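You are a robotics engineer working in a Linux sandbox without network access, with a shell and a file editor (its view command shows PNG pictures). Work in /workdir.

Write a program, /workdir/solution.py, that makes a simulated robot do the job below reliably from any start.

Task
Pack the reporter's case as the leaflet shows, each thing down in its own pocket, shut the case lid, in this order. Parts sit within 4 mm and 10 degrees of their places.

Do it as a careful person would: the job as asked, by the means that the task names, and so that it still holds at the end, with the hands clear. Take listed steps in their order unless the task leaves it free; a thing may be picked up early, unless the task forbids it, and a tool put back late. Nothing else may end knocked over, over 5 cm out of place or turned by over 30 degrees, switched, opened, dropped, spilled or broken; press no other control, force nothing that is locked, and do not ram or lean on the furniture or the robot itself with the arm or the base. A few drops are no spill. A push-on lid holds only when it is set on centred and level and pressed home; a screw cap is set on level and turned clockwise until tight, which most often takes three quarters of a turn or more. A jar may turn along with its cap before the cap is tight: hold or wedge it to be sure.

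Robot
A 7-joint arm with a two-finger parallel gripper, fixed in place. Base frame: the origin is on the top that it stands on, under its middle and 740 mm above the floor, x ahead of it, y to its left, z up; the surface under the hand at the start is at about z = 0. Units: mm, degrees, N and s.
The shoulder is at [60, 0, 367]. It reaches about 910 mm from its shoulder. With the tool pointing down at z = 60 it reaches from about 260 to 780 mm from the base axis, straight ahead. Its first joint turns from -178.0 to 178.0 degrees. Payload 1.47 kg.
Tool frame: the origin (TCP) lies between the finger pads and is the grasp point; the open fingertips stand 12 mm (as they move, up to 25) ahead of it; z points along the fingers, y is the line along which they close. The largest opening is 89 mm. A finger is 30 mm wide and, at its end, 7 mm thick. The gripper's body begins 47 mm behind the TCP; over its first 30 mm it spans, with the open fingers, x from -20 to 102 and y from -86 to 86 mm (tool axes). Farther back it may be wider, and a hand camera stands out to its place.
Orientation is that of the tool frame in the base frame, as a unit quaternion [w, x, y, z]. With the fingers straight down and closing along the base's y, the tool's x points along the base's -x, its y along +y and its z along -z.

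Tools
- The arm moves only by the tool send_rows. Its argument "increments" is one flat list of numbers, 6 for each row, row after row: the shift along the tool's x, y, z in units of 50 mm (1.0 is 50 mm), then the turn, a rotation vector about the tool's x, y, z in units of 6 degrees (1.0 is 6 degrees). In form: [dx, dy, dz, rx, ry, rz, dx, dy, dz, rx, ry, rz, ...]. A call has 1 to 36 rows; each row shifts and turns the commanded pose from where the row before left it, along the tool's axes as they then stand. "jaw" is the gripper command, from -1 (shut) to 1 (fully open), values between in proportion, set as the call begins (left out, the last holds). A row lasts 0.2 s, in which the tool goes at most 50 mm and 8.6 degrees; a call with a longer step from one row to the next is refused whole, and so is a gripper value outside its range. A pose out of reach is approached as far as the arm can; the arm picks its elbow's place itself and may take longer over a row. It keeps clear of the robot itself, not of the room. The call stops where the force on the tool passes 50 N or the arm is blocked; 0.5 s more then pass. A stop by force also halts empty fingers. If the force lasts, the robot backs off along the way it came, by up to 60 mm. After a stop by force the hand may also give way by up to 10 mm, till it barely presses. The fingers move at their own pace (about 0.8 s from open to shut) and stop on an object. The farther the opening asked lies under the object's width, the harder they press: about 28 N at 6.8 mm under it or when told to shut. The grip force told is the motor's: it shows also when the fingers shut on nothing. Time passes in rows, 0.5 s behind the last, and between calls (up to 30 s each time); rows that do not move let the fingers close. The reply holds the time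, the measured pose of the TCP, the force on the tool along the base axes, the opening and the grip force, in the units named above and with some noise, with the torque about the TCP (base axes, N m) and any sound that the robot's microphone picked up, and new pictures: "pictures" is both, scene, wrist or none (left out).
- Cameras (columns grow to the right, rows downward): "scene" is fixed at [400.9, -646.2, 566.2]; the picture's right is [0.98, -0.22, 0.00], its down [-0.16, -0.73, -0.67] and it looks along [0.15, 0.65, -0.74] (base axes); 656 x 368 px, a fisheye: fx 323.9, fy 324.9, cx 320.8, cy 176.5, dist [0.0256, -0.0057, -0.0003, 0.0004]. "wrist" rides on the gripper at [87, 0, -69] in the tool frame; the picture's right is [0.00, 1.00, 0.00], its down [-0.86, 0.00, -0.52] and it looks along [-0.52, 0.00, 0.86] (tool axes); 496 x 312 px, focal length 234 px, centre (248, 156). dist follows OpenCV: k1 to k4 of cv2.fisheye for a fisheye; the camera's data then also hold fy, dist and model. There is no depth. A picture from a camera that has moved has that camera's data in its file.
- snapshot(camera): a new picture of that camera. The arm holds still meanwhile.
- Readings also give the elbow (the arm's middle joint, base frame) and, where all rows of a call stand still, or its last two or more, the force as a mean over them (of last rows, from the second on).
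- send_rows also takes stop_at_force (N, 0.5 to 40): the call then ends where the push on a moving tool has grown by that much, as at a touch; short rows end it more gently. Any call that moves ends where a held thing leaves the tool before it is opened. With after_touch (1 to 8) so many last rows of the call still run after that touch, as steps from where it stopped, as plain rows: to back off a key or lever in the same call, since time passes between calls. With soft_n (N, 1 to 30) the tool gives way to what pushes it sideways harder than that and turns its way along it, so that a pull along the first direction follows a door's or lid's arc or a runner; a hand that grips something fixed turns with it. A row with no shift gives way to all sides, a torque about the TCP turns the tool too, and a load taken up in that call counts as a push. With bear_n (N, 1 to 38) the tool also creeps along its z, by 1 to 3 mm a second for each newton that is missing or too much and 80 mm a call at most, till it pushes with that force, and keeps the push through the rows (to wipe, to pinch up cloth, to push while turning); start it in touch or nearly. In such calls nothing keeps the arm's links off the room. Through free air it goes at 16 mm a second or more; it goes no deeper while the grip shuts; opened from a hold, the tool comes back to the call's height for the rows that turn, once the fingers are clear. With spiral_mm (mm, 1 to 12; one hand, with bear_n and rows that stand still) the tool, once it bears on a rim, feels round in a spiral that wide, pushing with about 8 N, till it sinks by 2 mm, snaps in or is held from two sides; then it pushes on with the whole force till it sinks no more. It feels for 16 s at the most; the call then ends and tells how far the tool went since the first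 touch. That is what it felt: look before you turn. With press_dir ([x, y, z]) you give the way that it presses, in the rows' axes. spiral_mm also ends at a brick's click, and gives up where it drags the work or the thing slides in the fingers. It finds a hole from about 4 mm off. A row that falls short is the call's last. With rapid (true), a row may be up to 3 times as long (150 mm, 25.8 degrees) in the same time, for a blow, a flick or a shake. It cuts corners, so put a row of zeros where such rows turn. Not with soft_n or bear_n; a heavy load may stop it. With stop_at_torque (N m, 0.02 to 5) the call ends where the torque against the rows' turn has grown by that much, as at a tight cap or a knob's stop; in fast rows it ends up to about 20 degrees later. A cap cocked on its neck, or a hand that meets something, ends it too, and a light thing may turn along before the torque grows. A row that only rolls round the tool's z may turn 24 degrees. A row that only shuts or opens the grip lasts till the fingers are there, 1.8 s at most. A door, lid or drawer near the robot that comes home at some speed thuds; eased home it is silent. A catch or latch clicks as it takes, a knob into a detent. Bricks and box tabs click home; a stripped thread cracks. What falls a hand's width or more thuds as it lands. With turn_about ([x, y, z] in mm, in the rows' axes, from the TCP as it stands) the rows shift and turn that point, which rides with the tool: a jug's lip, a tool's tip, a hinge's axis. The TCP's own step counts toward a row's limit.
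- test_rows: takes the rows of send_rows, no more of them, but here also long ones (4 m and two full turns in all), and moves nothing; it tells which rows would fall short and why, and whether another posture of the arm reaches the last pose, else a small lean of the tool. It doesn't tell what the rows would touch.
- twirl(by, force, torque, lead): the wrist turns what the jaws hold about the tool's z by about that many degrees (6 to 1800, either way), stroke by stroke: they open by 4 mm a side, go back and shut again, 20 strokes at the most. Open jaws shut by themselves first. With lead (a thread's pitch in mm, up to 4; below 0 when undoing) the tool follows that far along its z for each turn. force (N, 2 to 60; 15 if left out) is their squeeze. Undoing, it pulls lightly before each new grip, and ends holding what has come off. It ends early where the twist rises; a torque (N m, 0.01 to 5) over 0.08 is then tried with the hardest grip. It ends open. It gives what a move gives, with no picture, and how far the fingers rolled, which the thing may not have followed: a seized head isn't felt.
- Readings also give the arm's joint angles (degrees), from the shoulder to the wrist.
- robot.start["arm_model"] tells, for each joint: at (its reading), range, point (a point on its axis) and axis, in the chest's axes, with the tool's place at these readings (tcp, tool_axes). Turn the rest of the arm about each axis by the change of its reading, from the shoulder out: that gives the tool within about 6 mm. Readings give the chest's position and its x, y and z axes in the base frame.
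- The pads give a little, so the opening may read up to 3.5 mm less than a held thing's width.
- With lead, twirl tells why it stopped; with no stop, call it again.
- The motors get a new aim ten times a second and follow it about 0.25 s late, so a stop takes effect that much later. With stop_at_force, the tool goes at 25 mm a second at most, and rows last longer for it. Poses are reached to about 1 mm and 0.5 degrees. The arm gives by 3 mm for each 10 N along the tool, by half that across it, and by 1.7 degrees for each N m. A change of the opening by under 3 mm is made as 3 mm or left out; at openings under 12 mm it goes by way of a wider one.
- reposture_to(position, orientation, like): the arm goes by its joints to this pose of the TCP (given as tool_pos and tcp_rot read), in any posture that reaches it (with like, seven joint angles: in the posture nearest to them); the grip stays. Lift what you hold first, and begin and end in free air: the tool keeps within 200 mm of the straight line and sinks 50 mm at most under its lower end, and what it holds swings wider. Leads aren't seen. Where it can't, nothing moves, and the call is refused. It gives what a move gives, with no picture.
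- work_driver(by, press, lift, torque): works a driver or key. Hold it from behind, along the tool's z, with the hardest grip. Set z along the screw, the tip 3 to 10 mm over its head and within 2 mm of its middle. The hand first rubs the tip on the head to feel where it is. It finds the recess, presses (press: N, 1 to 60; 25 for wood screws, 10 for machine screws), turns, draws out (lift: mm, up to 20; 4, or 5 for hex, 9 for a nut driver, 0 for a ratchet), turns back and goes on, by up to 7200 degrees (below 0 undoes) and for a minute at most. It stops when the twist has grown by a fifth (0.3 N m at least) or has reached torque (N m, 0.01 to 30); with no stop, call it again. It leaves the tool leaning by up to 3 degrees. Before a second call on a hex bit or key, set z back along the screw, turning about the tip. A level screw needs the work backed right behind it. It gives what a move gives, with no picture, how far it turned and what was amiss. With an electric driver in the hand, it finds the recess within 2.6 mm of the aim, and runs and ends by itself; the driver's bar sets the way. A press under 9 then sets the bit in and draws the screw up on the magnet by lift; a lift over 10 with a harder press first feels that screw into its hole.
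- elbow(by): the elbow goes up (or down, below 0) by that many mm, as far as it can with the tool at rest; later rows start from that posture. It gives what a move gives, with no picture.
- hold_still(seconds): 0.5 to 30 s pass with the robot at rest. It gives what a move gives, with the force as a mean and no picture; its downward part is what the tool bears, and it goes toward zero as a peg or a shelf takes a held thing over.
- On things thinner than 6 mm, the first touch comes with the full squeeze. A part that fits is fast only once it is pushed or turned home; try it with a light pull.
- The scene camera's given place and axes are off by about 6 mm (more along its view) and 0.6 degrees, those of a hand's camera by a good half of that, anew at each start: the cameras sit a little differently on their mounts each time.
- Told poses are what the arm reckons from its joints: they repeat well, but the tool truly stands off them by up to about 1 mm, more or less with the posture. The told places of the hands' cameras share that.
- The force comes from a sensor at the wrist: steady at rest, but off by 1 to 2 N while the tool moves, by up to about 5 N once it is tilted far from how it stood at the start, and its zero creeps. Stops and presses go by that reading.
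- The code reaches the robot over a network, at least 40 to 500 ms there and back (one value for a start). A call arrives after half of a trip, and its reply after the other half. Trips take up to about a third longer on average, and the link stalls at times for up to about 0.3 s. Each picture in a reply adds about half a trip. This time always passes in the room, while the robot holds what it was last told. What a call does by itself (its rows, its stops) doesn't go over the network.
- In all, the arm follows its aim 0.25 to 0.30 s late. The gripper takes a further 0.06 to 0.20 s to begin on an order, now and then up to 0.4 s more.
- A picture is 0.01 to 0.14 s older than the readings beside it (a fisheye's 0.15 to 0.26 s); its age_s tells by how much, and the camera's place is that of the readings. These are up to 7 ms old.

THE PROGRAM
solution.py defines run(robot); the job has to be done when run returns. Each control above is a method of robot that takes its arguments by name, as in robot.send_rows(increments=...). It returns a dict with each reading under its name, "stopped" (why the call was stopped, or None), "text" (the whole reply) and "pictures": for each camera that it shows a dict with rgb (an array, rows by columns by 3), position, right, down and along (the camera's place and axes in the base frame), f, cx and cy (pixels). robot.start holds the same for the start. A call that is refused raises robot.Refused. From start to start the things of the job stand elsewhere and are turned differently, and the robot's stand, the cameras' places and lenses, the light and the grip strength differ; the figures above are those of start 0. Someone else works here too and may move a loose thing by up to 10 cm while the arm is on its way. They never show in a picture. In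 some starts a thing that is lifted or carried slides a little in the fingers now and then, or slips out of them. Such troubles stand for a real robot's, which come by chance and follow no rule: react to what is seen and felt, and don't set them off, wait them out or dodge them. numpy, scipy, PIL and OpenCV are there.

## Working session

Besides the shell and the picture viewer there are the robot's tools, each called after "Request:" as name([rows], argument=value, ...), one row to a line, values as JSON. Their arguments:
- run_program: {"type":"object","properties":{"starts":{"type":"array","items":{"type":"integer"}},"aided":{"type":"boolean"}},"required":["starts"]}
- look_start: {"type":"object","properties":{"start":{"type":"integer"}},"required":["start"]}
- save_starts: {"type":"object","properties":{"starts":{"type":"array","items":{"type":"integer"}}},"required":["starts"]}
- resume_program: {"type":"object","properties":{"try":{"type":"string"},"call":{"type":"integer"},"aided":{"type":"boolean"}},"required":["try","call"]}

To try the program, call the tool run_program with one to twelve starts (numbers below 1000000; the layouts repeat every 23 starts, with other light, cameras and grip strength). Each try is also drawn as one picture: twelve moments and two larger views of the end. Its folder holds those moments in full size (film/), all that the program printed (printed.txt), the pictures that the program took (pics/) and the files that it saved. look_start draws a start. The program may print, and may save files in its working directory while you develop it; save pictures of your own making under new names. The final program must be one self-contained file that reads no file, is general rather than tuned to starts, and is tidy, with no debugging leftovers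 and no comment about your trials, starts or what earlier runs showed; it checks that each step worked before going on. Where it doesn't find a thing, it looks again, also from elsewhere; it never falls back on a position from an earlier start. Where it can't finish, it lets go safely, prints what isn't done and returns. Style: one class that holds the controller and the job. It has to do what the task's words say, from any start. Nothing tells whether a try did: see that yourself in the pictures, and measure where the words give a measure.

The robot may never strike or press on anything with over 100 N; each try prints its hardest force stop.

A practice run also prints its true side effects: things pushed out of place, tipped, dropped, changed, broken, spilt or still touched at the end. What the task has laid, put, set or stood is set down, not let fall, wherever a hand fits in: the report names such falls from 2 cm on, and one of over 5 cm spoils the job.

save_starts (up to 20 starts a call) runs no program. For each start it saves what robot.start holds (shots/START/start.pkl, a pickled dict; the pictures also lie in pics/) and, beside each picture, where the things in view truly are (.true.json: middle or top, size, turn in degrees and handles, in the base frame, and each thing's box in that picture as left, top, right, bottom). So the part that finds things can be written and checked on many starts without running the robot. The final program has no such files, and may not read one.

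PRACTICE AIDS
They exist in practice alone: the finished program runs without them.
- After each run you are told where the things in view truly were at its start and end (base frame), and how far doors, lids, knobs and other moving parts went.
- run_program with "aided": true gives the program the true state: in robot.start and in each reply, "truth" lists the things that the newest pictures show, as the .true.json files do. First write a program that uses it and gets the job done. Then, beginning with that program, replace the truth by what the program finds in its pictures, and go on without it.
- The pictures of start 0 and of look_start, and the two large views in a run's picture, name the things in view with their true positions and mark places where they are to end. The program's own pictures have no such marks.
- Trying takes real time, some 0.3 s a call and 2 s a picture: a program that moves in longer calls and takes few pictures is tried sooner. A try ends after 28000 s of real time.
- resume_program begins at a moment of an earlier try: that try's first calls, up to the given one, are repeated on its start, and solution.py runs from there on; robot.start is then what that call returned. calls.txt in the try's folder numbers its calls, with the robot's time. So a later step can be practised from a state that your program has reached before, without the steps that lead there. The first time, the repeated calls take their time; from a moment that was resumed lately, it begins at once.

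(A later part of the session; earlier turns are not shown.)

```bash
cd /workdir && cat src/80_job.py
```

```text
    # ------------------------------------------------------------------ keeping track of things

    def sits(self, pose, pocket):
        """Whether a pose is that of the pocket's part, packed."""
        seat = self.seat(pocket)
        turn = min(norm(self.turn_between(twin, pose)) for twin in self.twins(pocket.kind, seat))
        return norm((seat - pose)[:3, 3]) < 3.5 and turn < 9

    def register(self, thing):
        """Notes a part as packed if it sits in a pocket of its own kind."""
        for pocket in self.pockets:
            if pocket.kind == thing.kind and not pocket.thing and self.sits(thing.pose, pocket):
                thing.pocket, pocket.thing = pocket, thing

    def track_case(self, views):
        """Brings the case's pose, and that of what is packed, up to date. Tells whether the views show it there."""
        solids = self.obstacles() + ([self.body(self.held.kind, self.tool @ self.held.grip)] if self.held else [])
        case, _, share, count = self.fit_case(self.case, views, (5, 3, 2, 2), solids)
        self.say(' case', (inv(self.case) @ case)[:2, 3], self.turn_between(self.case, case)[2], share, count)  # DEV
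        if share > 0.55:
            self.move_case(case)
        return share > 0.55 or not count

    def move_case(self, case):
        for thing in self.things:
            if thing.pocket:
                thing.pose = case @ inv(self.case) @ thing.pose
        self.case = case

    def refind_case(self):
        """Looks from high up for a case that is no longer where it was."""
        views = self.survey(INSIDE, 3, 400)
        fits = [self.fit_case(case, views, (6, 4, 3, 2, 2)) for case in [self.case, *map(self.spot_case, views)]]
        case, _, share, _ = max(fits, key=lambda fit: fit[3])
        self.say('refind case', (inv(self.case) @ case)[:2, 3], self.turn_between(self.case, case)[2], share)  # DEV
        if share > 0.45:
            self.move_case(case)

    def overview(self, areas, height):
        """Pictures of some areas, by which the case is tracked and parts that are gone are forgotten."""
        self.count_setback("searches")
        self.set_jaws(0)
        views = [view for area, count in areas for view in self.survey(area, count, height)] or [self.look()]
        if not self.track_case(views):
            self.refind_case()
        elif self.case_views:
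            self.case, self.mount, _, _ = self.fit_case(self.case, self.case_views + views, (3, 2, 2),
                                                        self.lid_solids(), unknowns=9)
            self.board = self.case
        self.case_views = []
        self.things = [thing for thing in self.things if not self.gone(thing, views)]
        return views

    def search(self, kinds, hints=()):
        """Looks for missing parts till those of these kinds are found: round a hinted pose, then ever farther off."""
        near = self.around(hints[0], 140) if hints else None
        rounds = [(near, [(near, 5)], 235), (ALONGSIDE, [(SIDES[1], 7), (INSIDE, 4), (SIDES[0], 7)], 215),
                  (EVERYWHERE, [(EVERYWHERE, 16)], 290)]
        trail = Record(examined=[], fits=[])
        for (area, shots, height), trail.margin in zip(rounds, MARGINS):
            if area and any(map(self.missing, kinds)):
                views = self.overview(shots, height)
                for kind in filter(self.missing, SHAPES):
                    self.hunt(kind, area, views, list(hints) if kind in kinds else [], trail)
                self.unburden(views)
                self.say('search', len(views), 'missing', list(filter(self.missing, SHAPES)))  # DEV

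    def refind(self, thing):
        """Forgets a part that doesn't seem to be where it was and looks for it. Tells whether it had moved."""
        self.say('REFIND', thing.kind)  # DEV
        self.things = [other for other in self.things if other is not thing]
        if thing.pocket:
            thing.pocket.thing = None
        self.search([thing.kind], [thing.pose])
        self.say(' found', [(self.carry(inv(self.board), t.pose[:3, 3]).round(1).tolist(), round(self.angle(t.pose[:3, 2], UP)), bool(t.pocket)) for t in self.things[-1:] if t.kind == thing.kind])  # DEV
        return all(norm((other.pose - thing.pose)[:3, 3]) > 4 for other in self.things)

    def confirm(self, thing, view):
        """Refines a part's pose by a close view. Tells whether the view shows the part there."""
        solids = self.near(thing.pose[:3, 3], self.scenery(but=thing))
        pose, freedom = thing.pose, np.eye(6)[[0, 1, 5]]
        if not thing.level:
            pose, freedom = self.fit_part(thing.kind, pose, thing.views + [view], (3, 2, 2), solids), freedom[:2]
        ways = np.outer((0, -5, 5), np.cross(self.tool[:3, 1], UP))
        fits = [self.fit_part(thing.kind, self.shift(*way) @ pose, [view], (5, 3, 2), solids, freedom) for way in ways]
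        scores = [self.match(thing.kind, fit, [view], solids, colour=0.5)[0] - 0.015 * norm((fit - pose)[:3, 3])
                  for fit in fits]
        best = fits[np.argmax(scores)]
        self.say(' seen', best[:3, 3] - thing.pose[:3, 3], self.turn_between(thing.pose, best)[2], 'score', np.array(scores))  # DEV
        self.rec('seen', thing.kind, best, view)  # DEV
        if max(scores) > 0.3:
            thing.pose = best
        return max(scores) > 0.3

    def gone(self, thing, views):
        """Whether the views show a loose part's place well, but not the part."""
        views = [view for view in views if norm(thing.pose[:3, 3] - self.eye(view)) < 280 and not thing.pocket]
        score, shown = self.match(thing.kind, thing.pose, views, self.scenery(but=thing))
        return shown > 0.8 and score < np.interp(shown, (1, 2), (0.1, 0.2))

    # ------------------------------------------------------------------ taking and putting

    def holding(self):
        """Whether the fingers press and stand apart as the part in them should make them."""
        return self.squeeze > 2 and 0.6 * self.held.width < self.opening < self.held.width + 3

    def let_go(self, opening):
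        """Opens the jaws and draws the hand back."""
        self.set_jaws(opening)
        self.held = None
        self.glide(self.aim @ self.shift(0, 0, -APPROACH), 10)

    def pull_free(self, unloaded):
        """Lifts the gripped part a little and, if it sticks, wiggles it out. Tells whether it came free."""
        if not self.touch(self.shift(0, 0, 12) @ self.aim, force=9, step=4) or not self.holding():
            return True
        for _ in range(24):
            axes, (force, torque) = self.tool[:3, :3], np.split(self.wrench - unloaded, 2)
            pulled = self.nudged(self.aim, [*axes @ ((force + FREEING_PULL * UP) @ axes * ARM_GIVE), *2 * torque])
            self.follow([pulled @ self.shift(x, 0, 0) @ self.turn(z=z) for x, z, _ in ring(0.6, 0, 4)] + [pulled] * 3)
            self.say(' STUCK', self.tool[2, 3], self.wrench - unloaded)  # DEV
            if self.wrench[2] - unloaded[2] > -5:
                return True
        self.glide(self.tool)
        return False

    def take(self, thing, plan):
        """Looks at a part from close by, grips it and lifts it. Tells whether the hand now holds it."""
        self.say('take', thing.kind, 'cost', plan.cost, 'to', 'pocket' if plan.pocket else self.carry(inv(self.board), plan.target[:3, 3]), 'lean', *[self.angle((q @ plan.hold)[:3, 2], -UP) for q in (plan.source, plan.target)])  # DEV
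        hold, back = inv(thing.pose) @ plan.source @ plan.hold, self.shift(0, 0, -APPROACH)
        self.set_jaws(plan.opening)
        if not self.travel(thing.pose @ hold @ back):
            self.say(' NO WAY')  # DEV
            self.barred.append(thing.pose @ hold)
            return False
        view = self.look()
        doubted = [other for other in self.things if other is not thing and self.gone(other, [view])]
        found_twice = any(norm((barred - thing.pose @ hold)[:3, 3]) < 40 for barred in self.barred)
        if not self.confirm(thing, view) and not found_twice:
            doubted = [thing]
        goal = thing.pose @ hold
        if not doubted:
            unloaded = self.wrench
            self.glide(goal @ back)
            if self.touch(goal) < 3:
                self.set_jaws(SOFT_GRIP.get(thing.kind, 0))
                slack = (inv(self.tool) @ goal)[:3, 3] * (1, 0, 1)
                self.held, thing.grip, thing.width = thing, self.shift(*slack) @ inv(plan.hold), plan.width
                self.say(' grip', self.opening, self.wrench[:3])  # DEV
                if self.holding() and self.pull_free(unloaded):
                    self.rise()
                    return True
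            self.let_go(plan.opening)
        if not self.refind(doubted[0] if doubted else thing):
            self.barred.append(goal)
        return False

    def check_grip(self, view, stops=()):
        """Measures how the held part sits in the fingers: as it was taken, slid down, or off to one side.

        One view hardly tells the last two apart. After a touch, the heights that can stop the part help.
        """
        kind, pose, closing = self.held.kind, self.tool @ self.held.grip, self.tool[:3, 1]
        across = np.cross(closing, UP) / norm(np.cross(closing, UP))
        down = np.cross(closing, across)
        level = np.array([(*closing, 0, 0, 0), (*across, 0, 0, 0)])
        sliding = np.array([level[0], (*down, 0, 0, 0), (0, 0, 0, *closing)])
        if self.held.width not in SHAPES[kind][1]:
            sliding = np.eye(6)
        starts = [(0 * down, level * [[1], [0.05]], (3, 2))]
        starts += [(way * down, sliding, (5, 4, 3, 2, 2)) for way in (0, 4, 8)]
        starts += [(way * across, level, (5, 3, 2)) for way in (0, -5, 5)]
        squash = np.diag([1, self.opening / self.held.width if kind in SOFT_GRIP else 1, 1, 1])
        squash, solids = self.tool @ squash @ inv(self.tool), self.near(pose[:3, 3], self.scenery())
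        fits = [self.fit_part(kind, squash @ self.shift(*way) @ pose, [view], reaches, solids, freedom)
                for way, freedom, reaches in starts]
        scores = np.array([self.match(kind, fit, [view], solids, colour=0)[0] for fit in fits])
        fits = inv(squash) @ fits
        for i, fit in enumerate(fits):
            way, foot = (fit - pose)[:3, 3], self.foot(kind, fit)
            unfelt = max(0, min([abs(foot - stop) for stop in stops], default=0) - 2)
            scores[i] -= (0.08 * (i > 0) + 0.02 * max(abs(way @ across), way[2]) + 0.04 * min(unfelt, 3)
                          + 0.012 * norm(self.turn_between(fit, pose)))
        best = fits[scores.argmax()] if scores.max() > 0.25 else pose
        self.say(' in hand', stops, self.tool[:3, :3].T @ (best - pose)[:3, 3], self.held.grip[:3, :3] @ self.turn_between(pose, best), scores)  # DEV
        self.rec('held', kind, best, view)  # DEV
        self.held.grip = inv(self.tool) @ best

    def over(self, target, height):
        """The tool's pose that has the held part over a target pose, with its foot at this height."""
        return self.shift(0, 0, height - self.foot(self.held.kind, target)) @ target @ inv(self.held.grip)

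    def held_foot(self):
        return self.foot(self.held.kind, self.tool @ self.held.grip)

    def resight(self, plan, stops=()):
        """Looks at the held part and the case, and moves the target with it. Tells whether both are still there."""
        view, case = self.look(), self.case
        if not self.holding():
            return False
        self.check_grip(view, stops)
        if plan.pocket and not self.track_case([view]):
            self.rise()
            self.refind_case()
            return False
        plan.target = self.case @ inv(case) @ plan.target
        return True

    def bring(self, plan):
        """Carries the held part over its target and looks at both. Tells whether the plan still stands."""
        if not self.travel(self.over(plan.target, CARRY_HEIGHT)):
            self.say(' NO WAY')  # DEV
            self.barred.append(plan.target @ plan.hold)
            return False
        if not self.resight(plan):
            return False
        x, y, z = (plan.target @ (inv(self.held.grip) - plan.hold))[:3, 3]
        return np.hypot(x, y) < 4 and z > -3 and norm(self.turn_between(inv(self.held.grip), plan.hold)) < 7

    def lower(self, plan):
        """Lowers the held part till it stands, feeling round a pocket's rim. Tells whether it is down."""
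        floor, height = self.foot(self.held.kind, plan.target), CARRY_HEIGHT
        for number, (x, y) in enumerate(TAPS):
            target = self.shift(*self.tool[:3, :2] @ (x, y) * (1, 1, 0)) @ plan.target
            self.glide(self.over(target, height), 5)
            self.touch(self.over(target, floor - 9), step=4)
            self.say(' tap', number, 'off', self.case[:3, :3].T @ (self.tool @ self.held.grip - plan.target)[:3, 3], self.wrench[:3], self.opening)  # DEV
            if not self.holding():
                return False
            if self.held_foot() < floor + 2.5 or not plan.pocket:
                return self.held_foot() < floor + 9
            felt = self.held_foot()
            if not self.resight(plan, stops=(floor, FOAM_TOP - 1.5)):
                return False
            if self.held_foot() < floor + 2.5:
                return True
            if max(felt, self.held_foot()) < FOAM_TOP - 6:
                self.touch(self.shift(0, 0, floor - 5 - self.held_foot()) @ self.aim, force=12, step=2)
                if number or self.held_foot() < floor + 3:
                    return True
            elif felt > FOAM_TOP + 10 and self.held_foot() > FOAM_TOP + 6:
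                return False
            height = FOAM_TOP + 6
            self.glide(self.shift(0, 0, height - self.held_foot()) @ self.aim, 5)
        return False

    def deliver(self, plan):
        """Sets the held part down at the plan's target or, failing that, on the board."""
        thing, pocket = self.held, plan.pocket
        for attempt in range(6):
            thing.pose = self.tool @ thing.grip
            if not self.holding():
                self.say(' LOST', self.opening)  # DEV
                self.held = None
                self.rise()
                self.refind(thing)
                return
            if attempt:
                plan = pocket and attempt < 3 and self.plan_to_pocket(thing, pocket) or self.plan_to_board(thing) or plan
            if self.bring(plan):
                if self.lower(plan):
                    break
                pocket = None
                self.rise()
        else:
            self.touch(self.shift(0, 0, -self.held_foot() - 5) @ self.aim)
        thing.pose = self.levelled(thing.kind, self.tool @ thing.grip)
        thing.pose[2, 3], thing.level, thing.views = plan.target[2, 3], True, []
        self.let_go(thing.width + RELEASE)
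        if self.confirm(thing, self.look()):
            self.register(thing)
            if thing.pocket or not plan.pocket:
                return
        self.refind(thing)

    # ------------------------------------------------------------------ the job

    def next_move(self, pocket):
        """The part to move next, and how, to get this pocket filled: straight in, to a better place, or out of the way."""
        loose = [thing for thing in self.things if not thing.pocket]
        wanted = [thing for thing in loose if thing.kind == pocket.kind]
        beside = [thing for thing in loose if thing.kind != pocket.kind and any(
            self.distance(self.body(other.kind, other.pose), self.part_balls(thing.kind, thing.pose)[:, :3]).min() < 45
            for other in wanted)]
        for things, planner in ((wanted, lambda thing: self.plan_to_pocket(thing, pocket)), (wanted, self.plan_to_board),
                                (beside, lambda thing: self.plan_to_board(thing, away=100))):
            options = [(thing, plan) for thing, plan in zip(things, map(planner, things)) if plan]
            if options:
                return min(options, key=lambda option: option[1].cost)
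        return None, None

    def fill(self, pocket):
        """Brings a part of the right kind into the pocket."""
        for _ in range(8):
            if pocket.thing:
                return
            thing, plan = self.next_move(pocket)
            if plan is None:
                self.say('NO PLAN', pocket.kind)  # DEV
                return
            if self.take(thing, plan):
                self.deliver(plan)

    def inspect(self):
        """Looks over the packed case, and looks again for any part that isn't seen in its pocket."""
        self.set_jaws(0)
        views = self.survey(INSIDE, 4, 240)
        for thing in [pocket.thing for pocket in self.pockets if pocket.thing]:
            fit = self.measure(thing.kind, thing.pose, views, self.scenery(but=thing))
            self.say('inspect', thing.kind, self.case[:3, :3].T @ (fit.pose - self.seat(thing.pocket))[:3, 3], fit.level, fit.score)  # DEV
            if fit.score < 0.25 or not self.sits(self.right_way_round(thing.kind, fit.pose, views), thing.pocket):
                self.refind(thing)

    def pack(self):
        """Fills the pockets step by step. Tells whether all parts are seen to be in."""
        self.detect(self.overview([(area, 6) for area in SIDES], 250), ALONGSIDE)
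        self.say('detect: missing', list(filter(self.missing, SHAPES)))  # DEV
        self.search(SHAPES)
        for _ in range(3):
            for step in self.steps:
                for pocket in step:
                    self.fill(pocket)
                self.search([pocket.kind for pocket in step])
                for pocket in step:
                    self.fill(pocket)
            self.inspect()
            if all(pocket.thing for pocket in self.pockets):
                return True
        return False

    def lid_way(self, side, roll):
        """Tool poses for the shut fingers: down behind the lid, then round with it till it is nearly shut."""
        tips = [self.carry(self.lid_pose(angle), (np.interp(angle, (15, 55), (182, 168)),
                                                  np.interp(angle, (15, 55), (0, side)), LID_PARTS[0][1][2]))
                for angle in np.arange(LID_OPEN + 6, 9, -1.5)]
        hand = self.turn(z=self.turn_between(np.eye(4), self.case)[2] + roll) @ self.turn(x=180)
        return np.array([self.shift(*tip + self.tip(0) * UP - 7 * self.case[:3, 0]) @ hand
                         for tip in [tips[0] + 90 * UP] + tips])

    def shut_lid(self):
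        """Swings the lid over and presses it till its catch takes. Tells whether it then lies flat."""
        self.set_jaws(0)
        for side, roll in product((-90, -125, 90), (90, -90)):
            way = self.lid_way(side, roll)
            if self.postures(way).usable.all() and self.travel(way[0]):
                if self.touch(way[1]) < 3:
                    break
                self.glide(way[0])
        else:
            return False
        self.follow(way[2:38], stop_at_force=30)
        self.follow(self.line(self.aim, way[38], 5) + list(way[39:]), stop_at_force=30)
        self.lid_angle = 0
        flat = self.aim.copy()
        flat[2, 3] = SHUT_LID_TOP + self.tip(0)
        for force in (14, 22, 32, 40):
            self.touch(self.shift(0, 0, -16) @ flat, force, step=2)
            self.glide(self.shift(0, 0, 20) @ flat, 5)
            gap = self.touch(self.shift(0, 0, -8) @ flat, force=2, step=1.5) - 8
            self.say('lid', force, 'gap', gap)  # DEV
            if abs(gap) < 2.5:
                break
        return abs(gap) < 2.5

    def do_job(self):
        undone = "the case was not found"
        try:
            if self.find_case():
                undone = "the lid is not shut"
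                if self.pack() and self.shut_lid():
                    undone = None
                self.glide(self.shift(0, 0, max(0, 260 - self.aim[2, 3])) @ self.aim)
        except (self.robot.Refused, RuntimeError) as reason:
            print("Giving up:", reason)
            self.aim = self.tool.copy()
            if self.held:
                self.touch(self.shift(0, 0, -self.held_foot() - 5) @ self.aim)
                self.let_go(self.held.width + RELEASE)
        empty = ", ".join(pocket.kind for pocket in self.pockets if not pocket.thing)
        print(f"Not done: {undone}; not packed: {empty or 'nothing'}." if undone else "The case is packed and shut.")
```

```bash
cd /workdir && cat src/20_arm.py src/50_case.py
```

```text
    # ------------------------------------------------------------------ the arm's shape and reach

    def links(self, joints):
        """The tool's pose and the forearm (its elbow, wrist and wrist motor) at these joint angles."""
        elbow = (self.shift(*self.shoulder) @ self.turn(z=joints[0]) @ self.turn(y=joints[1])
                 @ self.turn(z=joints[2]) @ self.shift(UPPER_ARM[0], 0, UPPER_ARM[1]))
        wrist = elbow @ self.turn(y=joints[3]) @ self.shift(FOREARM[0], 0, FOREARM[1]) @ self.turn(z=joints[4])
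        tool = wrist @ self.turn(y=joints[5]) @ self.shift(-WRIST_OFFSET, 0, HAND_LENGTH) @ self.turn(z=joints[6] + 180)
        return tool, [elbow[:3, 3], wrist[:3, 3], wrist[:3, 3] - WRIST_MOTOR * wrist[:3, 1]]

    def postures(self, tools):
        """For a stack of tool poses: the joint angles with the elbow up, and whether they are usable."""
        axis = tools[:, :3, 2]
        flange = tools[:, :3, 3] - HAND_LENGTH * axis - self.shoulder
        upper, fore = norm(UPPER_ARM), norm(FOREARM)
        outward = np.cross(axis, np.cross(UP, flange))
        outward /= norm(outward, axis=1, keepdims=True) + 1e-9
        sideways = np.cross(axis, outward)

        def fold(swing):
            offset = np.cos(swing)[:, None] * outward + np.sin(swing)[:, None] * sideways
            wrist = flange - WRIST_OFFSET * offset
            span = norm(wrist, axis=1)
            bend = np.arccos(np.clip((span ** 2 - upper ** 2 - fore ** 2) / (2 * upper * fore), -1, 1))
            first = np.arctan2(wrist[:, 1], wrist[:, 0])
            lean = np.arccos(wrist[:, 2] / span) - np.arctan2(fore * np.sin(bend), upper + fore * np.cos(bend))
            slope = lean + bend - np.arctan2(*FOREARM)
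            radial = np.c_[np.cos(first), np.sin(first), 0 * first]
            along = np.sin(slope)[:, None] * radial + np.cos(slope)[:, None] * UP
            elbow = upper * (np.sin(lean)[:, None] * radial + np.cos(lean)[:, None] * UP)
            pivot = np.cross(offset, axis)
            return Record(offset=offset, wrist=wrist, span=span, first=first, lean=lean, slope=slope,
                          along=along, across=np.cross(UP, radial), elbow=elbow, pivot=pivot,
                          skew=(along * pivot).sum(1))

        def about(line, a, b):
            return np.arctan2((np.cross(a, b) * line).sum(1), (a * b).sum(1))

        swing = np.zeros(len(tools))
        for _ in range(8):
            skew = fold(swing).skew
            swing -= np.clip(skew * 1e-3 / (fold(swing + 1e-3).skew - skew + 1e-12), -0.4, 0.4)
        arm = fold(swing)
        second = arm.lean - np.arctan2(*UPPER_ARM)
        joints = np.degrees(np.c_[arm.first, second, 0 * second, arm.slope - second,
                                  about(arm.along, arm.across, arm.pivot), about(arm.pivot, arm.along, axis),
                                  about(axis, arm.offset, tools[:, :3, 0])])
        usable = ((np.abs(arm.skew) < 1e-3) & (arm.span < upper + fore - 6) & (np.abs(joints[:, 4]) < 100)
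                  & (joints[:, 1] > -40) & (joints > self.joint_range[:, 0] + 6).all(1)
                  & (joints < self.joint_range[:, 1] - 6).all(1))
        forearms = self.shoulder + np.stack([arm.elbow, arm.wrist, arm.wrist - WRIST_MOTOR * arm.pivot], 1)
        return Record(joints=joints, usable=usable, span=arm.span, forearms=forearms)

    @staticmethod
    def tip(opening):
        """How far the fingertips stand ahead of the TCP: they swing on links 55 mm long."""
        return np.sqrt(55.0 ** 2 - (opening / 2 - 9) ** 2) - 29.9

    def finger_balls(self, opening):
        """Balls (x, y, z, radius) that outline the fingers and their links in the tool frame."""
        y, z = opening / 2, self.tip(opening)
        balls = [(x, y + out, z - back, 1) for x in (-14, -7, 0, 7, 14) for out, back in ((1, 1), (6, 1))]
        balls += [(x, y + 3.5, z - back, 3.5) for x in (-11.5, 11.5) for back in (8, 16, 24, 32)]
        balls += [(x, y + 12, z - back, 2) for x in (-7, 0, 7) for back in (9.5, 18, 27)]
        balls += [(x, y + out, z - back, 8) for x in (-9, 9) for out, back in ((10, 38), (18, 50), (27, 61))]
        balls += [(0, y + 29, z - 76, 12), (0, (y + 64) / 2, (z - 167) / 2, 14)]
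        balls = np.array(balls, float)
        return np.vstack([balls, balls * (1, -1, 1, 1)])

    def hand_balls(self, opening):
        balls = [(0, y, -67, 20) for y in (-32, -11, 11, 32)] + [(0, y, -95, 32) for y in (-22, 0, 22)]
        balls += [(0, y, -125, 39) for y in (-10, 10)] + [(0, 0, z, 50) for z in (-165, -205, -245, -270)]
        balls += [(x, y, -56, 8) for x in (-13, 24) for y in (-39, -13, 13, 39)] + [(0, y, -170, 13) for y in (-46, 46)]
        balls += [(-50, y, z, 8) for y in (-10, 10) for z in (-96, -108, -120)]
        balls += [(92, 0, -76, 22), (72, 0, -95, 12), (55, 0, -115, 12)]
        return np.vstack([self.finger_balls(opening), balls])

    def part_balls(self, kind, pose):
        """Points on the edges of a part, as balls without radius."""
        shape, size = SHAPES[kind]
        half = np.array(size) / 2
        levels = np.linspace(-1, 1, 2 + size[2] // 15)
        if shape == "round":
            points = [(np.cos(a), np.sin(a), z) for a in np.arange(8) * np.pi / 4 for z in levels]
        else:
            points = list(product(np.linspace(-1, 1, 2 + size[0] // 15), (-1, 0, 1), (-1, 1)))
        return np.c_[self.carry(pose, points * half), np.zeros(len(points))]

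    def room(self, centres, radii, solids, enough=30.0):
        """For each of several sets of balls, its least distance from the solids, up to enough."""
        least = np.full(len(centres), enough)
        low, high = (centres - radii[:, None]).min(1), (centres + radii[:, None]).max(1)
        for solid in solids:
            middle, extent = solid.pose[:3, 3], np.abs(solid.pose[:3, :3]) @ solid.half
            gap = np.maximum(low - middle - extent, middle - extent - high).max(1)
            near = (gap < least) & (least > -10)
            if near.any():
                least[near] = np.minimum(least[near], (self.distance(solid, centres[near]) - radii).min(1))
        return least

    def hand_room(self, tools, balls, solids, enough=30.0):
        return self.room(self.carry(tools, balls[:, :3]), balls[:, 3], solids, enough)

    def arm_room(self, forearms, solids):
        shares = np.linspace(0, 1, 7)
        balls = np.array([(a, 1 - a, 0, 62) for a in shares] + [(a, 0, 1 - a, 48) for a in shares[:3]])
        return self.room(balls[:, :3] @ forearms, balls[:, 3], solids)

    # ------------------------------------------------------------------ finding the case

    def rims(self):
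        """Points on the rims of the empty pockets and their outward normals, in the case frame."""
        points, normals = [np.zeros((0, 3))], [np.zeros((0, 3))]
        for pocket in self.pockets:
            shape, size = SHAPES[pocket.kind]
            if pocket.thing:
                continue
            if shape == "round" and max(size) < 60:
                rim, outward = np.array(ring(size[0] / 2 + 1, 0, 20)), ring(1, 0, 20)
            else:
                sides, count = ((size[1], max(size), 0), 12) if max(size) > 60 else (size, 6)
                outward = np.repeat([(1, 0, 0), (-1, 0, 0), (0, 1, 0), (0, -1, 0)], count, axis=0)
                along = outward[:, (1, 0, 2)] * np.tile(np.linspace(-1, 1, count) * (1 - 1 / count), 4)[:, None]
                rim = (outward + along) * (np.divide(sides, 2) + 1)
            points.append(rim + (pocket.x, pocket.y, FOAM_TOP))
            normals.append(outward)
        return np.vstack(points), np.vstack(normals)

    @staticmethod
    def orange(image):
        red, green, blue = np.moveaxis(image, -1, 0)
        return (red > 1.25 * green) & (green > 1.2 * blue) & (red > 0.6)

    def spot_case(self, view):
        """The case's rough pose: where the pattern of dark pockets in an orange rim matches best."""
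        pitch = 3.0
        ahead = np.arange(-450, 450, pitch)
        ray = view.told[:3, 2]
        middle = self.eye(view) - 0.6 * ray * self.eye(view)[2] / ray[2]
        grid = np.stack(np.meshgrid(middle[0] + ahead, middle[1] + ahead, FOAM_TOP), -1)[:, :, 0]
        pixels = self.project(view, grid)
        seen = ((pixels > 0) & (pixels < view.image.shape[1::-1])).all(2)
        plan = self.sample(view.image, pixels)
        light = np.log(plan.mean(2))
        dark = np.clip(ndimage.grey_closing(light, 11) - light, 0, 0.5) * seen
        orange = (self.orange(plan) & seen).astype(np.float32)
        cells = (np.arange(129) - 64) * pitch
        points = np.stack(np.meshgrid(cells, cells, 0.0), -1)[:, :, 0]
        inside = self.distance(self.solid(self.shift(*CASE_MIDDLE[:2], 0), CASE_SIZE[:2] + (999,)), points)
        holes = sum(self.distance(self.body(p.kind, self.shift(p.x, p.y, 0)), points) < 1
                    for p in self.pockets if p.kind in ("cell", "adaptor") or "wallet" in p.kind)
        patch = ndimage.binary_dilation(holes, iterations=3)
        holes = ((holes - holes[patch].mean()) * patch / holes.sum()).astype(np.float32)
        rim, foam = np.abs(inside + 2) < 3, inside < -10
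        frame = (rim / rim.sum() - 2 * foam / foam.sum()).astype(np.float32)
        best = (-np.inf, None)
        for yaw in range(0, 360, 3):
            spin = cv2.getRotationMatrix2D((64, 64), -yaw, 1)
            match = sum(weight * cv2.filter2D(image, -1, cv2.warpAffine(pattern, spin, (129, 129)),
                                              borderType=cv2.BORDER_CONSTANT)
                        for weight, image, pattern in ((5, dark, holes), (1, orange, frame)))
            at = np.unravel_index(match.argmax(), match.shape)
            if match[at] > best[0]:
                best = match[at], self.shift(*grid[at][:2], 0) @ self.turn(z=yaw)
        return best[1]

    def corrected(self, case, mount, change):
        """The case's pose changed by (x, y, heading), and the camera's mount by any six further values."""
        if len(change) > 3:
            mount = mount @ self.shift(*change[3:6]) @ self.turn(*change[6:])
        return self.nudged(case, (*change[:2], 0, 0, 0, change[2])), mount

    def fit_case(self, case, views, reaches, solids=(), unknowns=3):
        """Fits the case's pose, and with nine unknowns the camera's mount, to the rims in the views.

        Returns both, the share of the rim points in sight that lie on an edge, and their number.
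        """
        points, normals = self.rims()
        mount, share, count = self.mount, 0.0, 0

        def misses(change):
            pose, turned = self.corrected(case, mount, change)
            return np.concatenate([(self.project(view, self.carry(pose, rim), turned) * across).sum(1) - edge
                                   for view, rim, across, edge in found])

        for reach in reaches:
            found, total = [], 0
            for view in views:
                seen = self.in_sight(view, self.carry(case, points), list(solids))
                if not seen.any():
                    continue
                pixels = self.project(view, self.carry(case, points[seen]), mount)
                along = self.project(view, self.carry(case, (points + 0.1 * np.cross(UP, normals))[seen]), mount)
                across = (along - pixels)[:, ::-1] * (-1, 1) / norm(along - pixels, axis=1, keepdims=True)
                offsets, strength = self.find_edges(view, pixels, across, reach, 1)
                clear = strength > 0.025
                found.append((view, points[seen][clear], across[clear], ((pixels * across).sum(1) + offsets)[clear]))
                total += seen.sum()
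            if total < 12:
                return case, mount, 0.0, 0
            change = self.descend(misses, unknowns, 0.2 * reach, 0.05)
            count = int((np.abs(misses(change)) < 0.8).sum())
            share = count / total
            case, mount = self.corrected(case, mount, change)
        return case, mount, share, count

    def calibrate(self, views):
        """Finds the camera's true mount and the case's pose, which only together explain all views."""
        points, sightings = self.rims()[0], []
        for view in views:
            case, mount, share, _ = self.fit_case(self.spot_case(view), [view], (7, 6, 5, 4, 3, 2), unknowns=9)
            if share > 0.6:
                seen = points[self.in_sight(view, self.carry(case, points), [])]
                sightings.append((view, seen, self.project(view, self.carry(case, seen), mount)))
        if len(sightings) < 3:
            return False

        def misses(change):
            case, mount = self.corrected(self.case, self.mount, change)
            return np.concatenate([(self.project(view, self.carry(case, seen), mount) - pixels).ravel()
                                   for view, seen, pixels in sightings])

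        for scale in (20, 2):
            self.case, self.mount = self.corrected(self.case, self.mount, self.descend(misses, 9, scale, 0.05))
        self.case, self.mount, share, _ = self.fit_case(self.case, views, (3, 2, 2), unknowns=9)
        self.board, self.case_views = self.case, views
        self.say('case', self.case[:2, 3], self.turn_between(np.eye(4), self.case)[2], 'mount', self.mount[:3, 3], self.turn_between(np.eye(4), self.mount), share, len(sightings))  # DEV
        return share > 0.6

    def find_case(self):
        """Finds the case, looking round from high up if need be, and calibrates the camera on it."""
        self.set_jaws(0)
        view = self.first_view
        for bearing in (0, 45, -45, 90, -90, 135, -135):
            case, _, share, count = self.fit_case(self.spot_case(view), [view], (4, 3, 2, 2))
            if share > 0.4 and count > 100:
                self.case = self.board = case
                views = [view]
                for x, y, z, yaw in ((35, 70, 150, 75), (40, 0, 230, 0), (35, -70, 150, -75)):
                    if self.travel(case @ self.shift(x, y, z) @ self.turn(z=yaw) @ self.turn(x=180)):
                        views.append(self.look())
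                if self.calibrate(views):
                    return True
                self.glide(self.shift(0, 0, 400 - self.aim[2, 3]) @ self.aim)
            pose = (self.shift(*self.shoulder[:2], 400) @ self.turn(z=bearing) @ self.shift(480, 0, 0)
                    @ self.turn(x=180) @ self.turn(y=20))
            self.swing(pose, self.postures(pose[None]).joints[0])
            view = self.look()
        return False
```

```bash
cd /workdir && cat src/60_parts.py
```

```text
    # ------------------------------------------------------------------ matching parts to pictures

    @staticmethod
    def ramp(value, low, high):
        return np.clip((value - low) / (high - low), 0, 1)

    def tone(self, name, view):
        """How well each pixel matches a tone, from 0 to 1."""
        if name == "bare":
            return 1 - self.tone("green", view)
        if name not in view.tones:
            red, green, blue = np.moveaxis(view.image, -1, 0)
            bright = view.image.max(-1)
            vivid = np.ptp(view.image, axis=-1) / bright
            if name in HUES:
                hue, width = HUES[name]
                off = np.degrees(np.arctan2(np.sqrt(3) * (green - blue), 2 * red - green - blue)) - hue
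                match = self.ramp(np.abs((off + 180) % 360 - 180), width, 0.6 * width)
                match *= self.ramp(vivid * np.clip(bright / 1.5, 1, 2), 0.15, 0.35)
                match = (np.maximum(match, self.ramp(bright, 0.8, 0.5)) if name == "core"
                         else match * self.ramp(bright, 0.2, 0.4))
            else:
                match = self.ramp(vivid, 0.5, 0.3) * (self.ramp(bright, 1.1, 1.6) if name == "white" else 1)
            view.tones[name] = match.astype(np.float32)
        return view.tones[name]

    @staticmethod
    def profile(kind):
        width, _, length = SHAPES[kind][1]
        return np.array(PROFILES.get(kind, [(-length / 2, width / 2), (length / 2, width / 2)]), float)

    @lru_cache(maxsize=None)
    def wires(self, kind, spacing):
        """Points on a part's edges, each with its direction, the two faces there, a weight and a sense."""
        shape, size = SHAPES[kind]
        half, found = np.array(size) / 2, []

        def straight(start, end, *rest):
            length = norm(end - start)
            count = int(np.clip(round(length / spacing), 1, 40 / spacing))
            for place in (np.arange(count) + 0.5) / count * (length - 3) + 1.5:
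                found.append((start + place * (end - start) / length, (end - start) / length, *rest))

        def circle(x, z, radius, faces, *rest):
            for bearing in np.linspace(0, 2 * np.pi, max(8, int(6 * radius / spacing)), endpoint=False):
                out = np.array([np.cos(bearing), np.sin(bearing), 0])
                found.append(((x, 0, z) + radius * out, np.cross(UP, out), *[a * UP + b * out for a, b in faces], *rest))

        if shape == "box":
            for axis, one, other in product(range(3), (-1, 1), (-1, 1)):
                along, a, b = np.roll(np.eye(3), -axis, axis=0) * [[1], [one], [other]]
                for face, inward in ((a, b), (b, a)):
                    middle = (a + b) * half - BEVELS.get(kind, 1.2) * inward
                    straight(middle - along * half, middle + along * half, face, (a + b) / np.sqrt(2), 0, 0)
        else:
            knots = self.profile(kind)
            slopes = np.diff(np.vstack([knots[0] * (1, 0), knots, knots[-1] * (1, 0)]), axis=0)
            faces = slopes[:, ::-1] * (-1, 1) / norm(slopes, axis=1, keepdims=True)
            for (z, radius), below, above in zip(knots, faces, faces[1:]):
                circle(0, z, radius, (below, above), 0.6 * (below @ above < 0.2), 0)
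        for start, end, width, sense in PANELS.get(kind, []):
            corners = np.c_[(start, end, end, start), (-width, -width, width, width), np.full(4, half[2])]
            for a, b in zip(corners, np.roll(corners, -1, axis=0)):
                straight(a, b, UP, UP, 3, sense)
        for x, radius, sense in DISCS.get(kind, []):
            circle(x, half[2], radius, [(1, 0)] * 2, 2, sense)
        for z, sense in BANDS.get(kind, []):
            circle(0, z, half[0], [(0, 1)] * 2, 1.5, sense)
        return [np.array(column, float) for column in zip(*found)]

    def eyes(self, poses, view):
        """Where the camera is in each pose's frame."""
        return np.einsum("nij,ni->nj", poses[:, :3, :3], self.eye(view) - poses[:, :3, 3])

    def outline(self, kind, poses, view, spacing):
        """The edges that a view shows of a part at each pose: points, directions, weights and senses."""
        points, directions, one, other, weight, senses = self.wires(kind, spacing)
        eyes = self.eyes(poses, view)
        one, other = ((eyes @ face.T - (points * face).sum(1)) / norm(eyes, axis=1)[:, None] for face in (one, other))
        weights = [((one > 0) ^ (other > 0)) + weight * (np.minimum(one, other) > 0) * (one + other > 0.7)]
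        points = [np.broadcast_to(points, (len(poses),) + points.shape)]
        if SHAPES[kind][0] == "round":
            heights, radii = self.profile(kind).T
            low, high = heights[radii > radii.max() - 1][[0, -1]]
            away = np.hypot(eyes[:, 0], eyes[:, 1])
            count = int(np.clip((high - low) / spacing, 2, 70 / spacing))
            for side, z in product((-1, 1), np.linspace(low + 3, high - 3, count)):
                radius = np.interp(z, heights, radii)
                bearing = np.arctan2(eyes[:, 1], eyes[:, 0]) + side * np.arccos(radius / np.maximum(away, radius))
                points.append(np.c_[radius * np.cos(bearing), radius * np.sin(bearing), z + 0 * bearing][:, None])
                weights.append((away > 0.25 * np.abs(eyes[:, 2]) + radius)[:, None])
                directions, senses = np.vstack([directions, UP]), np.append(senses, 0)
        return np.concatenate(points, 1), directions, np.concatenate(weights, 1), senses

    @staticmethod
    def edge_maps(view, blur=0.8):
        """For eight directions, how clearly an edge of that direction passes near each pixel."""
        if blur not in view.edges:
            dx, dy = (cv2.Sobel(view.image, -1, *order, scale=1 / 8) for order in ((1, 0), (0, 1)))
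            whole = (dx ** 2 + dy ** 2).mean(2) + 1e-9
            maps = []
            for slant in np.arange(8) * np.pi / 8:
                part = ((dy * np.cos(slant) - dx * np.sin(slant)) ** 2).mean(2)
                clear = (part / (part + (2 * view.faint) ** 2) * (part / whole) ** 2).astype(np.float32)
                maps.append(cv2.GaussianBlur(clear, (0, 0), blur))
            view.edges[blur] = np.array(maps)
        return view.edges[blur]

    def pixel_index(self, view, points):
        pixels = np.clip(np.rint(self.project(view, points)), 0, np.array(view.image.shape[1::-1]) - 1)
        return pixels[..., 1].astype(int), pixels[..., 0].astype(int)

    def fronted(self, kind, poses, view):
        """The poses, those of a round part turned about its axis till x points to the camera."""
        if SHAPES[kind][0] == "box":
            return poses
        eyes, turned = self.eyes(poses, view), poses.copy()
        turned[:, :3, :3] @= Rotation.from_rotvec(np.arctan2(eyes[:, 1:2], eyes[:, :1]) * UP).as_matrix()
        return turned

    def contrasts(self, marks, poses, view):
        """For each mark and pose: how much lighter its light points look, and how well its face shows."""
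        eyes, light = self.eyes(poses, view), np.log(view.image.mean(2))
        for face, *points in marks:
            dark, bright = (light[self.pixel_index(view, self.carry(poses, some))] for some in points)
            yield bright - dark, self.ramp(eyes @ face / norm(eyes, axis=1), 0.3, 0.8)

    def colour_match(self, kind, poses, view, solids=()):
        """How well the view's colours agree with the part at each pose, where no solid hides it, from 0 to 1."""
        poses, tones = self.fronted(kind, poses, view), 1.0
        eyes = self.eyes(poses, view)
        for name, points in TONES[kind]:
            on_top = all(z == SHAPES[kind][1][2] / 2 for _, _, z in points)
            averted = on_top * self.ramp(eyes[:, 2] / norm(eyes, axis=1), 0.35, 0.1)
            points = self.carry(poses, points)
            covered = self.hidden(self.eye(view), points.reshape(-1, 3), solids, 0).reshape(len(poses), -1)
            lit = np.exp(points[..., 2] / 2) if name == "white" else 1
            tone = np.average(self.tone(name, view)[self.pixel_index(view, points)], 1, lit * (1.02 - covered))
            tones *= averted + (1 - averted) * tone
        agreed, weight = 0.07 if kind in CONTRASTS else 0.1, 0.1
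        for lighter, shown in self.contrasts(CONTRASTS.get(kind, []), poses, view):
            agreed, weight = agreed + shown * np.clip(lighter / 0.25, -1, 1).mean(1), weight + shown
        return tones * np.maximum(agreed / weight, 0)

    def rough_match(self, kind, poses, views, seen, blur=0.8, colour=0.9):
        """How well each of many poses agrees with the colours and edges in the views that see it."""
        total = np.zeros(len(poses))
        for view, clarity in zip(views, seen):
            visible = clarity > 0
            if not visible.any():
                continue
            points, directions, weights, _ = self.outline(kind, poses[visible], view, 12)
            which, wire = np.nonzero(weights)
            owners = poses[visible][which]
            at = np.einsum("nij,nj->ni", owners[:, :3, :3], points[which, wire]) + owners[:, :3, 3]
            along = self.project(view, at + np.einsum("nij,nj->ni", owners[:, :3, :3], directions[wire]))
            along -= self.project(view, at)
            slant = np.rint(np.arctan2(along[:, 1], along[:, 0]) * 8 / np.pi).astype(int) % 8
            clear = self.edge_maps(view, blur)[(slant, *self.pixel_index(view, at))] * weights[which, wire]
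            edges = np.bincount(which, clear, len(weights)) / (weights.sum(1) + 1e-9)
            colours = 1 - colour + colour * self.colour_match(kind, poses[visible], view)
            total[visible] += clarity[visible] * edges * colours
        return total / (np.sum(seen, axis=0) + 0.5)

    def edges_of(self, kind, pose, views, reach, solids):
        """For each view, the part's outline points in sight and the picture's edges next to them."""
        found = []
        for view in views:
            clarity = self.clarity(view, pose[:3, 3])
            if not clarity:
                continue
            (points,), directions, (weights,), senses = self.outline(kind, pose[None], view, 2.5)
            seen = (weights > 0) & self.in_sight(view, self.carry(pose, points), solids)
            if seen.sum() < 4:
                continue
            points = points[seen]
            pixels = self.project(view, self.carry(pose, points))
            along = self.project(view, self.carry(pose, points + 0.1 * directions[seen])) - pixels
            across = along[:, ::-1] * (1, -1) / (norm(along, axis=1, keepdims=True) + 1e-9)
            offsets, strength = self.find_edges(view, pixels, across, reach, senses[seen])
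            found.append(Record(view=view, points=points, across=across, offsets=offsets, weights=weights[seen],
                                edge=(pixels * across).sum(1) + offsets, trust=self.ramp(strength / view.faint, 0.6, 2.6),
                                share=clarity * weights[seen].sum() / weights.sum()))
        return found

    def fit_part(self, kind, pose, views, reaches, solids, freedom=np.eye(6), stiffness=0.3):
        """Moves a pose, within the freedom given, till the part's outline lies on the pictures' edges."""
        def misses(change):
            moved = self.nudged(pose, change @ freedom)
            return np.concatenate([((self.project(f.view, self.carry(moved, f.points)) * f.across).sum(1) - f.edge)
                                   * np.sqrt(f.trust * f.weights) for f in found])

        for reach in reaches:
            found = self.edges_of(kind, pose, views, reach, solids)
            if found:
                pose = self.nudged(pose, self.descend(misses, len(freedom), 0.25 * reach, stiffness) @ freedom)
        return pose

    def match(self, kind, pose, views, solids, colour=0.9):
        """How well a part at this pose explains the views (0 to 1), and how much of it they show.

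        The edges always count, the colours by the share given.
        """
        found = self.edges_of(kind, pose, views, 2, solids)
        shown = sum(f.share for f in found)
        scores = [np.average(f.trust * np.exp(-0.5 * (f.offsets / 1.1) ** 2), weights=f.weights)
                  * (1 - colour + colour * self.colour_match(kind, pose[None], f.view, solids)[0]) * f.share
                  for f in found]
        return sum(scores) / max(shown, 1e-9), shown

    # ------------------------------------------------------------------ finding the parts

    def rests(self, kind):
        """The ways a part can rest on a level surface, as (turn, headings to try)."""
        shape, size = SHAPES[kind]
        if shape == "round":
            lying = (self.turn(y=90), range(0, 360, 3 if size[2] > 100 else 15))
            return [lying] if size[2] > 100 else [(np.eye(4), [0]), lying]
        if size[0] > 60:
            return ([(np.eye(4), range(0, 360, 6))] + [(self.turn(y=y), range(0, 360, 15)) for y in (90, -90)]
                    + [(self.turn(x=x), range(0, 360, 8)) for x in (90, -90)])
        if size[0] == size[1]:
            return [(np.eye(4), range(0, 360, 11)), (self.turn(x=90), range(0, 360, 12))]
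        return [(turn, range(0, 180, 12)) for turn in (np.eye(4), self.turn(x=90), self.turn(y=90))]

    def half_height(self, kind, pose):
        shape, size = SHAPES[kind]
        lean = np.abs(pose[2, :3])
        return (lean @ size if shape == "box" else np.hypot(*lean[:2]) * size[0] + lean[2] * size[2]) / 2

    def foot(self, kind, pose):
        return pose[2, 3] - self.half_height(kind, pose)

    def levelled(self, kind, pose):
        """The pose turned on the spot into the nearest way of resting level."""
        up = pose[2, :3]
        if SHAPES[kind][0] == "round" and abs(up[2]) < 0.7:
            level = up * (1, 1, 0) / norm(up[:2])
        else:
            level = np.eye(3)[np.abs(up).argmax()] * np.sign(up)
        axis = np.cross(level, up)
        return pose @ self.turn(*axis / (norm(axis) + 1e-12) * self.angle(level, up))

    def near(self, point, solids, within=150):
        return [solid for solid in solids if self.distance(solid, point) < within]

    def flips(self, kind):
        """The turns that leave a part's outline about as it is."""
        shape, size = SHAPES[kind]
        turns = [(0, 0, 0), (180, 0, 0)] + [(0, 180, 0), (0, 0, 180)] * (size[0] > 60)
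        turns += [(90, 0, 0), (-90, 0, 0), (0, 90, 0), (0, -90, 0)] * (shape == "box" and size[0] == size[1])
        return np.array([self.turn(*turn) for turn in turns])

    def right_way_round(self, kind, pose, views):
        """Of the poses with the same outline, the one whose fine marks are seen wherever they should be."""
        if kind == "cell" and abs(pose[2, 2]) < 0.7:
            return self.shiny_end_first(pose, views)
        if kind not in FINE_MARKS:
            return pose @ self.turn(x=180) if kind == "tape" and pose[2, 2] < 0 else pose
        poses = pose @ self.flips(kind)
        votes = 0.06 * poses[:, 2, 2]
        for view in views:
            if self.in_sight(view, pose[None, :3, 3], self.lid_solids())[0]:
                marks = list(self.contrasts(FINE_MARKS[kind] + CONTRASTS.get(kind, []), poses, view))
                votes += (sum((lighter.mean(1) - 0.11) * shown for lighter, shown in marks)
                          / (sum(shown for _, shown in marks) + 0.5) * self.clarity(view, pose[:3, 3]))
        self.dbg['votes'] = votes  # DEV
        return poses[votes.argmax()]

    def shiny_end_first(self, pose, views):
        """A lying cell's pose with its bare metal, which has hardly any outline, at the end that gleams."""
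        poses = np.array([pose, pose @ self.shift(0, 0, 2 * SLEEVE_MIDDLE) @ self.turn(x=180)])
        votes = np.array([0.03, 0.0])
        for view in views:
            fronts = self.fronted("cell", poses, view)
            metal, eye = self.carry(fronts, BARE_METAL), self.eyes(fronts, view)[0]
            if self.in_sight(view, metal.mean(1), self.fixtures()).all():
                light = np.log(view.image.mean(2))[self.pixel_index(view, metal)].reshape(2, 3, -1)
                votes += np.median(light, axis=1).std(1) * self.ramp(eye[0] / norm(eye), 0.6, 0.9)
        self.dbg['votes'] = votes  # DEV
        return poses[votes.argmax()]

    def measure(self, kind, pose, views, solids, reaches=(4, 3, 2, 2)):
        """The part's pose from a guess. Where it rests level on a known surface, that is used too."""
        solids = self.near(pose[:3, 3], solids)
        pose = self.fit_part(kind, pose, views, reaches, solids)
        score, shown = self.match(kind, pose, views, solids)
        fit = Record(kind=kind, pose=pose, score=score, shown=shown, level=False, views=views)
        level = self.levelled(kind, pose)
        foot = self.foot(kind, level)
        floors = [0, BOARD_TOP, RACK_TOP, FOAM_TOP, CRADLE_FLOOR if kind == "microphone" else BOARD_TOP]
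        floors += [RACK_FLOOR] * len(self.near(np.append(pose[:2, 3], RACK_FLOOR), self.racks(), 0))
        floors += [pocket.floor for pocket in self.pockets if norm((self.seat(pocket) - pose)[:2, 3]) < 12]
        floor = min(floors, key=lambda height: abs(height - foot))
        if norm(self.turn_between(pose, level)) < 10 and abs(foot - floor) < 4:
            level[2, 3] += floor - foot
            level = self.fit_part(kind, level, views, (2, 2), solids, np.eye(6)[[0, 1, 5]])
            level_score = self.match(kind, level, views, solids)[0]
            if level_score > 0.85 * score:
                fit.pose, fit.score, fit.level = level, max(score, level_score), True
        return fit

    def plausible(self, fit):
        """Whether a part could be there: resting on something, and not inside anything."""
        points = self.part_balls(fit.kind, fit.pose)[:, :3]
        inner = (points + fit.pose[:3, 3]) / 2
        others = [self.body(thing.kind, thing.pose) for thing in self.things]
        in_rack = fit.level and abs(points[:, 2].min() - RACK_FLOOR) < 0.5 and SHAPES[fit.kind][1][1] < 20
        firm = self.ground() + ([] if in_rack and fit.pose[2, 2] > 0.9 else self.racks())
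        return (all(self.distance(solid, inner).min() > 0 for solid in others + firm)
                and self.foam_distance(inner).min() > 0
                and all(self.distance(solid, points).min() > -4 for solid in firm)
                and any(self.distance(solid, points).min() < 4 for solid in self.ground() + self.scenery()))

    def spots(self, area, views):
        """Free places for a part within an area of the board frame, and how well each view shows them."""
        x, y = (values.ravel() for values in np.meshgrid(np.arange(*area[:2], 2.5), np.arange(*area[2:], 2.5)))
        beyond = np.maximum(np.abs(x) - BOARD_SIZE[0] / 2, np.abs(y) - BOARD_SIZE[1] / 2)
        flat = self.carry(self.board, np.c_[x, y, 0 * x])
        rack = np.min([self.distance(solid, flat + 20 * UP) for solid in self.racks()], axis=0) < 0
        case = self.distance(self.case_solid(), flat + 20 * UP) < 0
        cradle = (np.abs(x - CRADLE[0][0][0]) < 4) & (y < -CASE_SIZE[1] / 2)
        levels = ((beyond > -3, 0), ((beyond < 50) & ~rack & ~case, BOARD_TOP), (rack, RACK_FLOOR), (rack, RACK_TOP),
                  (cradle, CRADLE_FLOOR), (case, FOAM_TOP))
        spots = np.vstack([flat[where] + height * UP for where, height in levels])
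        gaps = [self.distance(solid, spots + 25 * UP) for solid in self.fixtures()]
        gaps += [self.distance(self.body(thing.kind, thing.pose), spots + 8 * UP) for thing in self.things]
        seen = np.array([self.in_sight(view, spots + 30 * UP, self.fixtures() + self.foam())
                         * self.clarity(view, spots + 30 * UP) for view in views])
        free = (np.min(gaps, axis=0) > 0) & (seen.sum(0) > 1)
        return spots[free], seen[:, free]

    def guesses(self, kind, spots, seen, views):
        """Poses worth a closer fit for a kind of part, the best first."""
        if not len(spots):
            return
        name, point = CUES[kind]
        cues = [self.tone(name, view) if name else self.edge_maps(view).mean(0) for view in views]
        cues = [cv2.GaussianBlur(cue, (0, 0), min(SHAPES[kind][1]) / 4.5) for cue in cues]
        patches = np.unique(spots // (30, 30, 1), axis=0, return_inverse=True)[1].ravel()
        poses, sights = [], []
        for turn, headings in self.rests(kind):
            anchor = turn[2, :3] * self.half_height(kind, turn) if point is None else point
            anchors = spots + UP * (self.half_height(kind, turn) + turn[2, :3] @ anchor)
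            cue = sum(np.sqrt(cue[self.pixel_index(view, anchors)]) * visible
                      for cue, view, visible in zip(cues, views, seen)) / (seen.sum(0) + 0.5)
            order = np.lexsort((-cue, patches))
            ranks = np.arange(len(order)) - np.searchsorted(patches[order], patches[order])
            leaders = order[ranks < max(30, 600 / len(headings))]
            count = 300 + 200 * self.missing(kind) if name in HUES else 2500
            best = leaders[np.argsort(-cue[leaders])[:count * max(1, 16 // len(headings))]]
            turns = np.array([self.board @ self.turn(z=heading) @ turn for heading in headings])
            some = np.repeat(turns, len(best), axis=0)
            some[:, :3, 3] = np.tile(anchors[best], (len(turns), 1)) - some[:, :3, :3] @ anchor
            visible = np.tile(seen[:, best], len(turns))
            tipped, index = self.tipped_over_edge(kind, some)
            some, visible = np.concatenate([some, tipped]), np.concatenate([visible, visible[:, index]], axis=1)
            colour = np.zeros(len(some))
            for view, sees in zip(views, visible):
                if sees.any():
                    colour[sees > 0] += self.colour_match(kind, some[sees > 0], view) * sees[sees > 0]
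            best = np.argsort(-colour / (visible.sum(0) + 0.5))[:15000 if kind == "white wallet" else 4000]
            poses.append(some[best])
            sights.append(visible[:, best])
        poses, sights = np.concatenate(poses), np.concatenate(sights, axis=1)
        scores = self.rough_match(kind, poses, views, sights)
        while scores.max() > 0.05:
            best = scores.argmax()
            pose = poses[best]
            steps = product(range(-8, 9, 2), range(-8, 9, 2), [0], [0], [0], (-3, 0, 3))
            around = np.array([self.nudged(pose, step) for step in steps])
            yield around[self.rough_match(kind, around, views, sights[:, [best] * len(around)]).argmax()]
            alike = poses[:, :3, 2] @ pose[:3, 2] > 0.9
            scores[norm((poses - pose)[:, :3, 3] * (1, 1, 2), axis=1) < 12 * alike] = 0

    def tipped_over_edge(self, kind, poses):
        """The upright poses near the board's edge, tilted as if they hung over it, and their indices."""
        size = SHAPES[kind][1]
        places = self.carry(inv(self.board), poses[:, :3, 3])
        tipped, indices = [poses[:0]], [np.zeros(0, int)]
        for axis, side, slope in product((0, 1), (-1, 1), (13, 26)):
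            beyond = side * places[:, axis] - BOARD_SIZE[axis] / 2
            index = np.flatnonzero((beyond > -3) & (beyond < 25) & (poses[:, 2, 2] > 0.9) & (size[1] > 20))
            some = self.turn(*np.cross(UP, side * self.board[:3, axis]) * slope) @ poses[index]
            some[:, :3, 3] = poses[index, :3, 3]
            some[:, 2, 3] = size[2] / 2 + 7
            tipped.append(some)
            indices.append(index)
        return np.concatenate(tipped), np.concatenate(indices)

    def missing(self, kind):
        return (sum(pocket.kind == kind for pocket in self.pockets)
                - sum(thing.kind == kind for thing in self.things))

    @staticmethod
    def merit(fit):
        return fit.score * fit.shown / (fit.shown + 0.5) + 0.01 * fit.pose[2, 2]

    @staticmethod
    def unburden(views):
        for view in views:
            view.edges, view.tones = {}, {}

    def adopt(self, fits, margin=0.0):
        """Takes the fits that match clearly enough for the missing parts, the best first."""
        for fit in sorted(fits, key=self.merit, reverse=True):
            if self.missing(fit.kind) and self.plausible(fit):
                score, shown = self.match(fit.kind, fit.pose, fit.views, self.near(fit.pose[:3, 3], self.scenery()))
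                fit.score = score  # DEV
                if score > CLEAR_MATCH[fit.kind] + margin and shown > 1:
                    self.things.append(Record(kind=fit.kind, pose=self.right_way_round(fit.kind, fit.pose, fit.views),
                                              level=fit.level, views=list(fit.views), pocket=None))
                    self.register(self.things[-1])
                    fit.used = self.things[-1]  # DEV

    def detect(self, views, area):
        """Adds the missing parts that the views show standing or lying within the area."""
        (spots, seen), fits = self.spots(area, views), []
        for kind in filter(self.missing, SHAPES):
            guesses = islice(self.guesses(kind, spots, seen, views), 3 + 5 * self.missing(kind))
            fits += [self.measure(kind, guess, views, self.scenery()) for guess in guesses]
        self.dbg.setdefault('fits', []).extend(fits)  # DEV
        self.adopt(fits)
        self.unburden(views)
```

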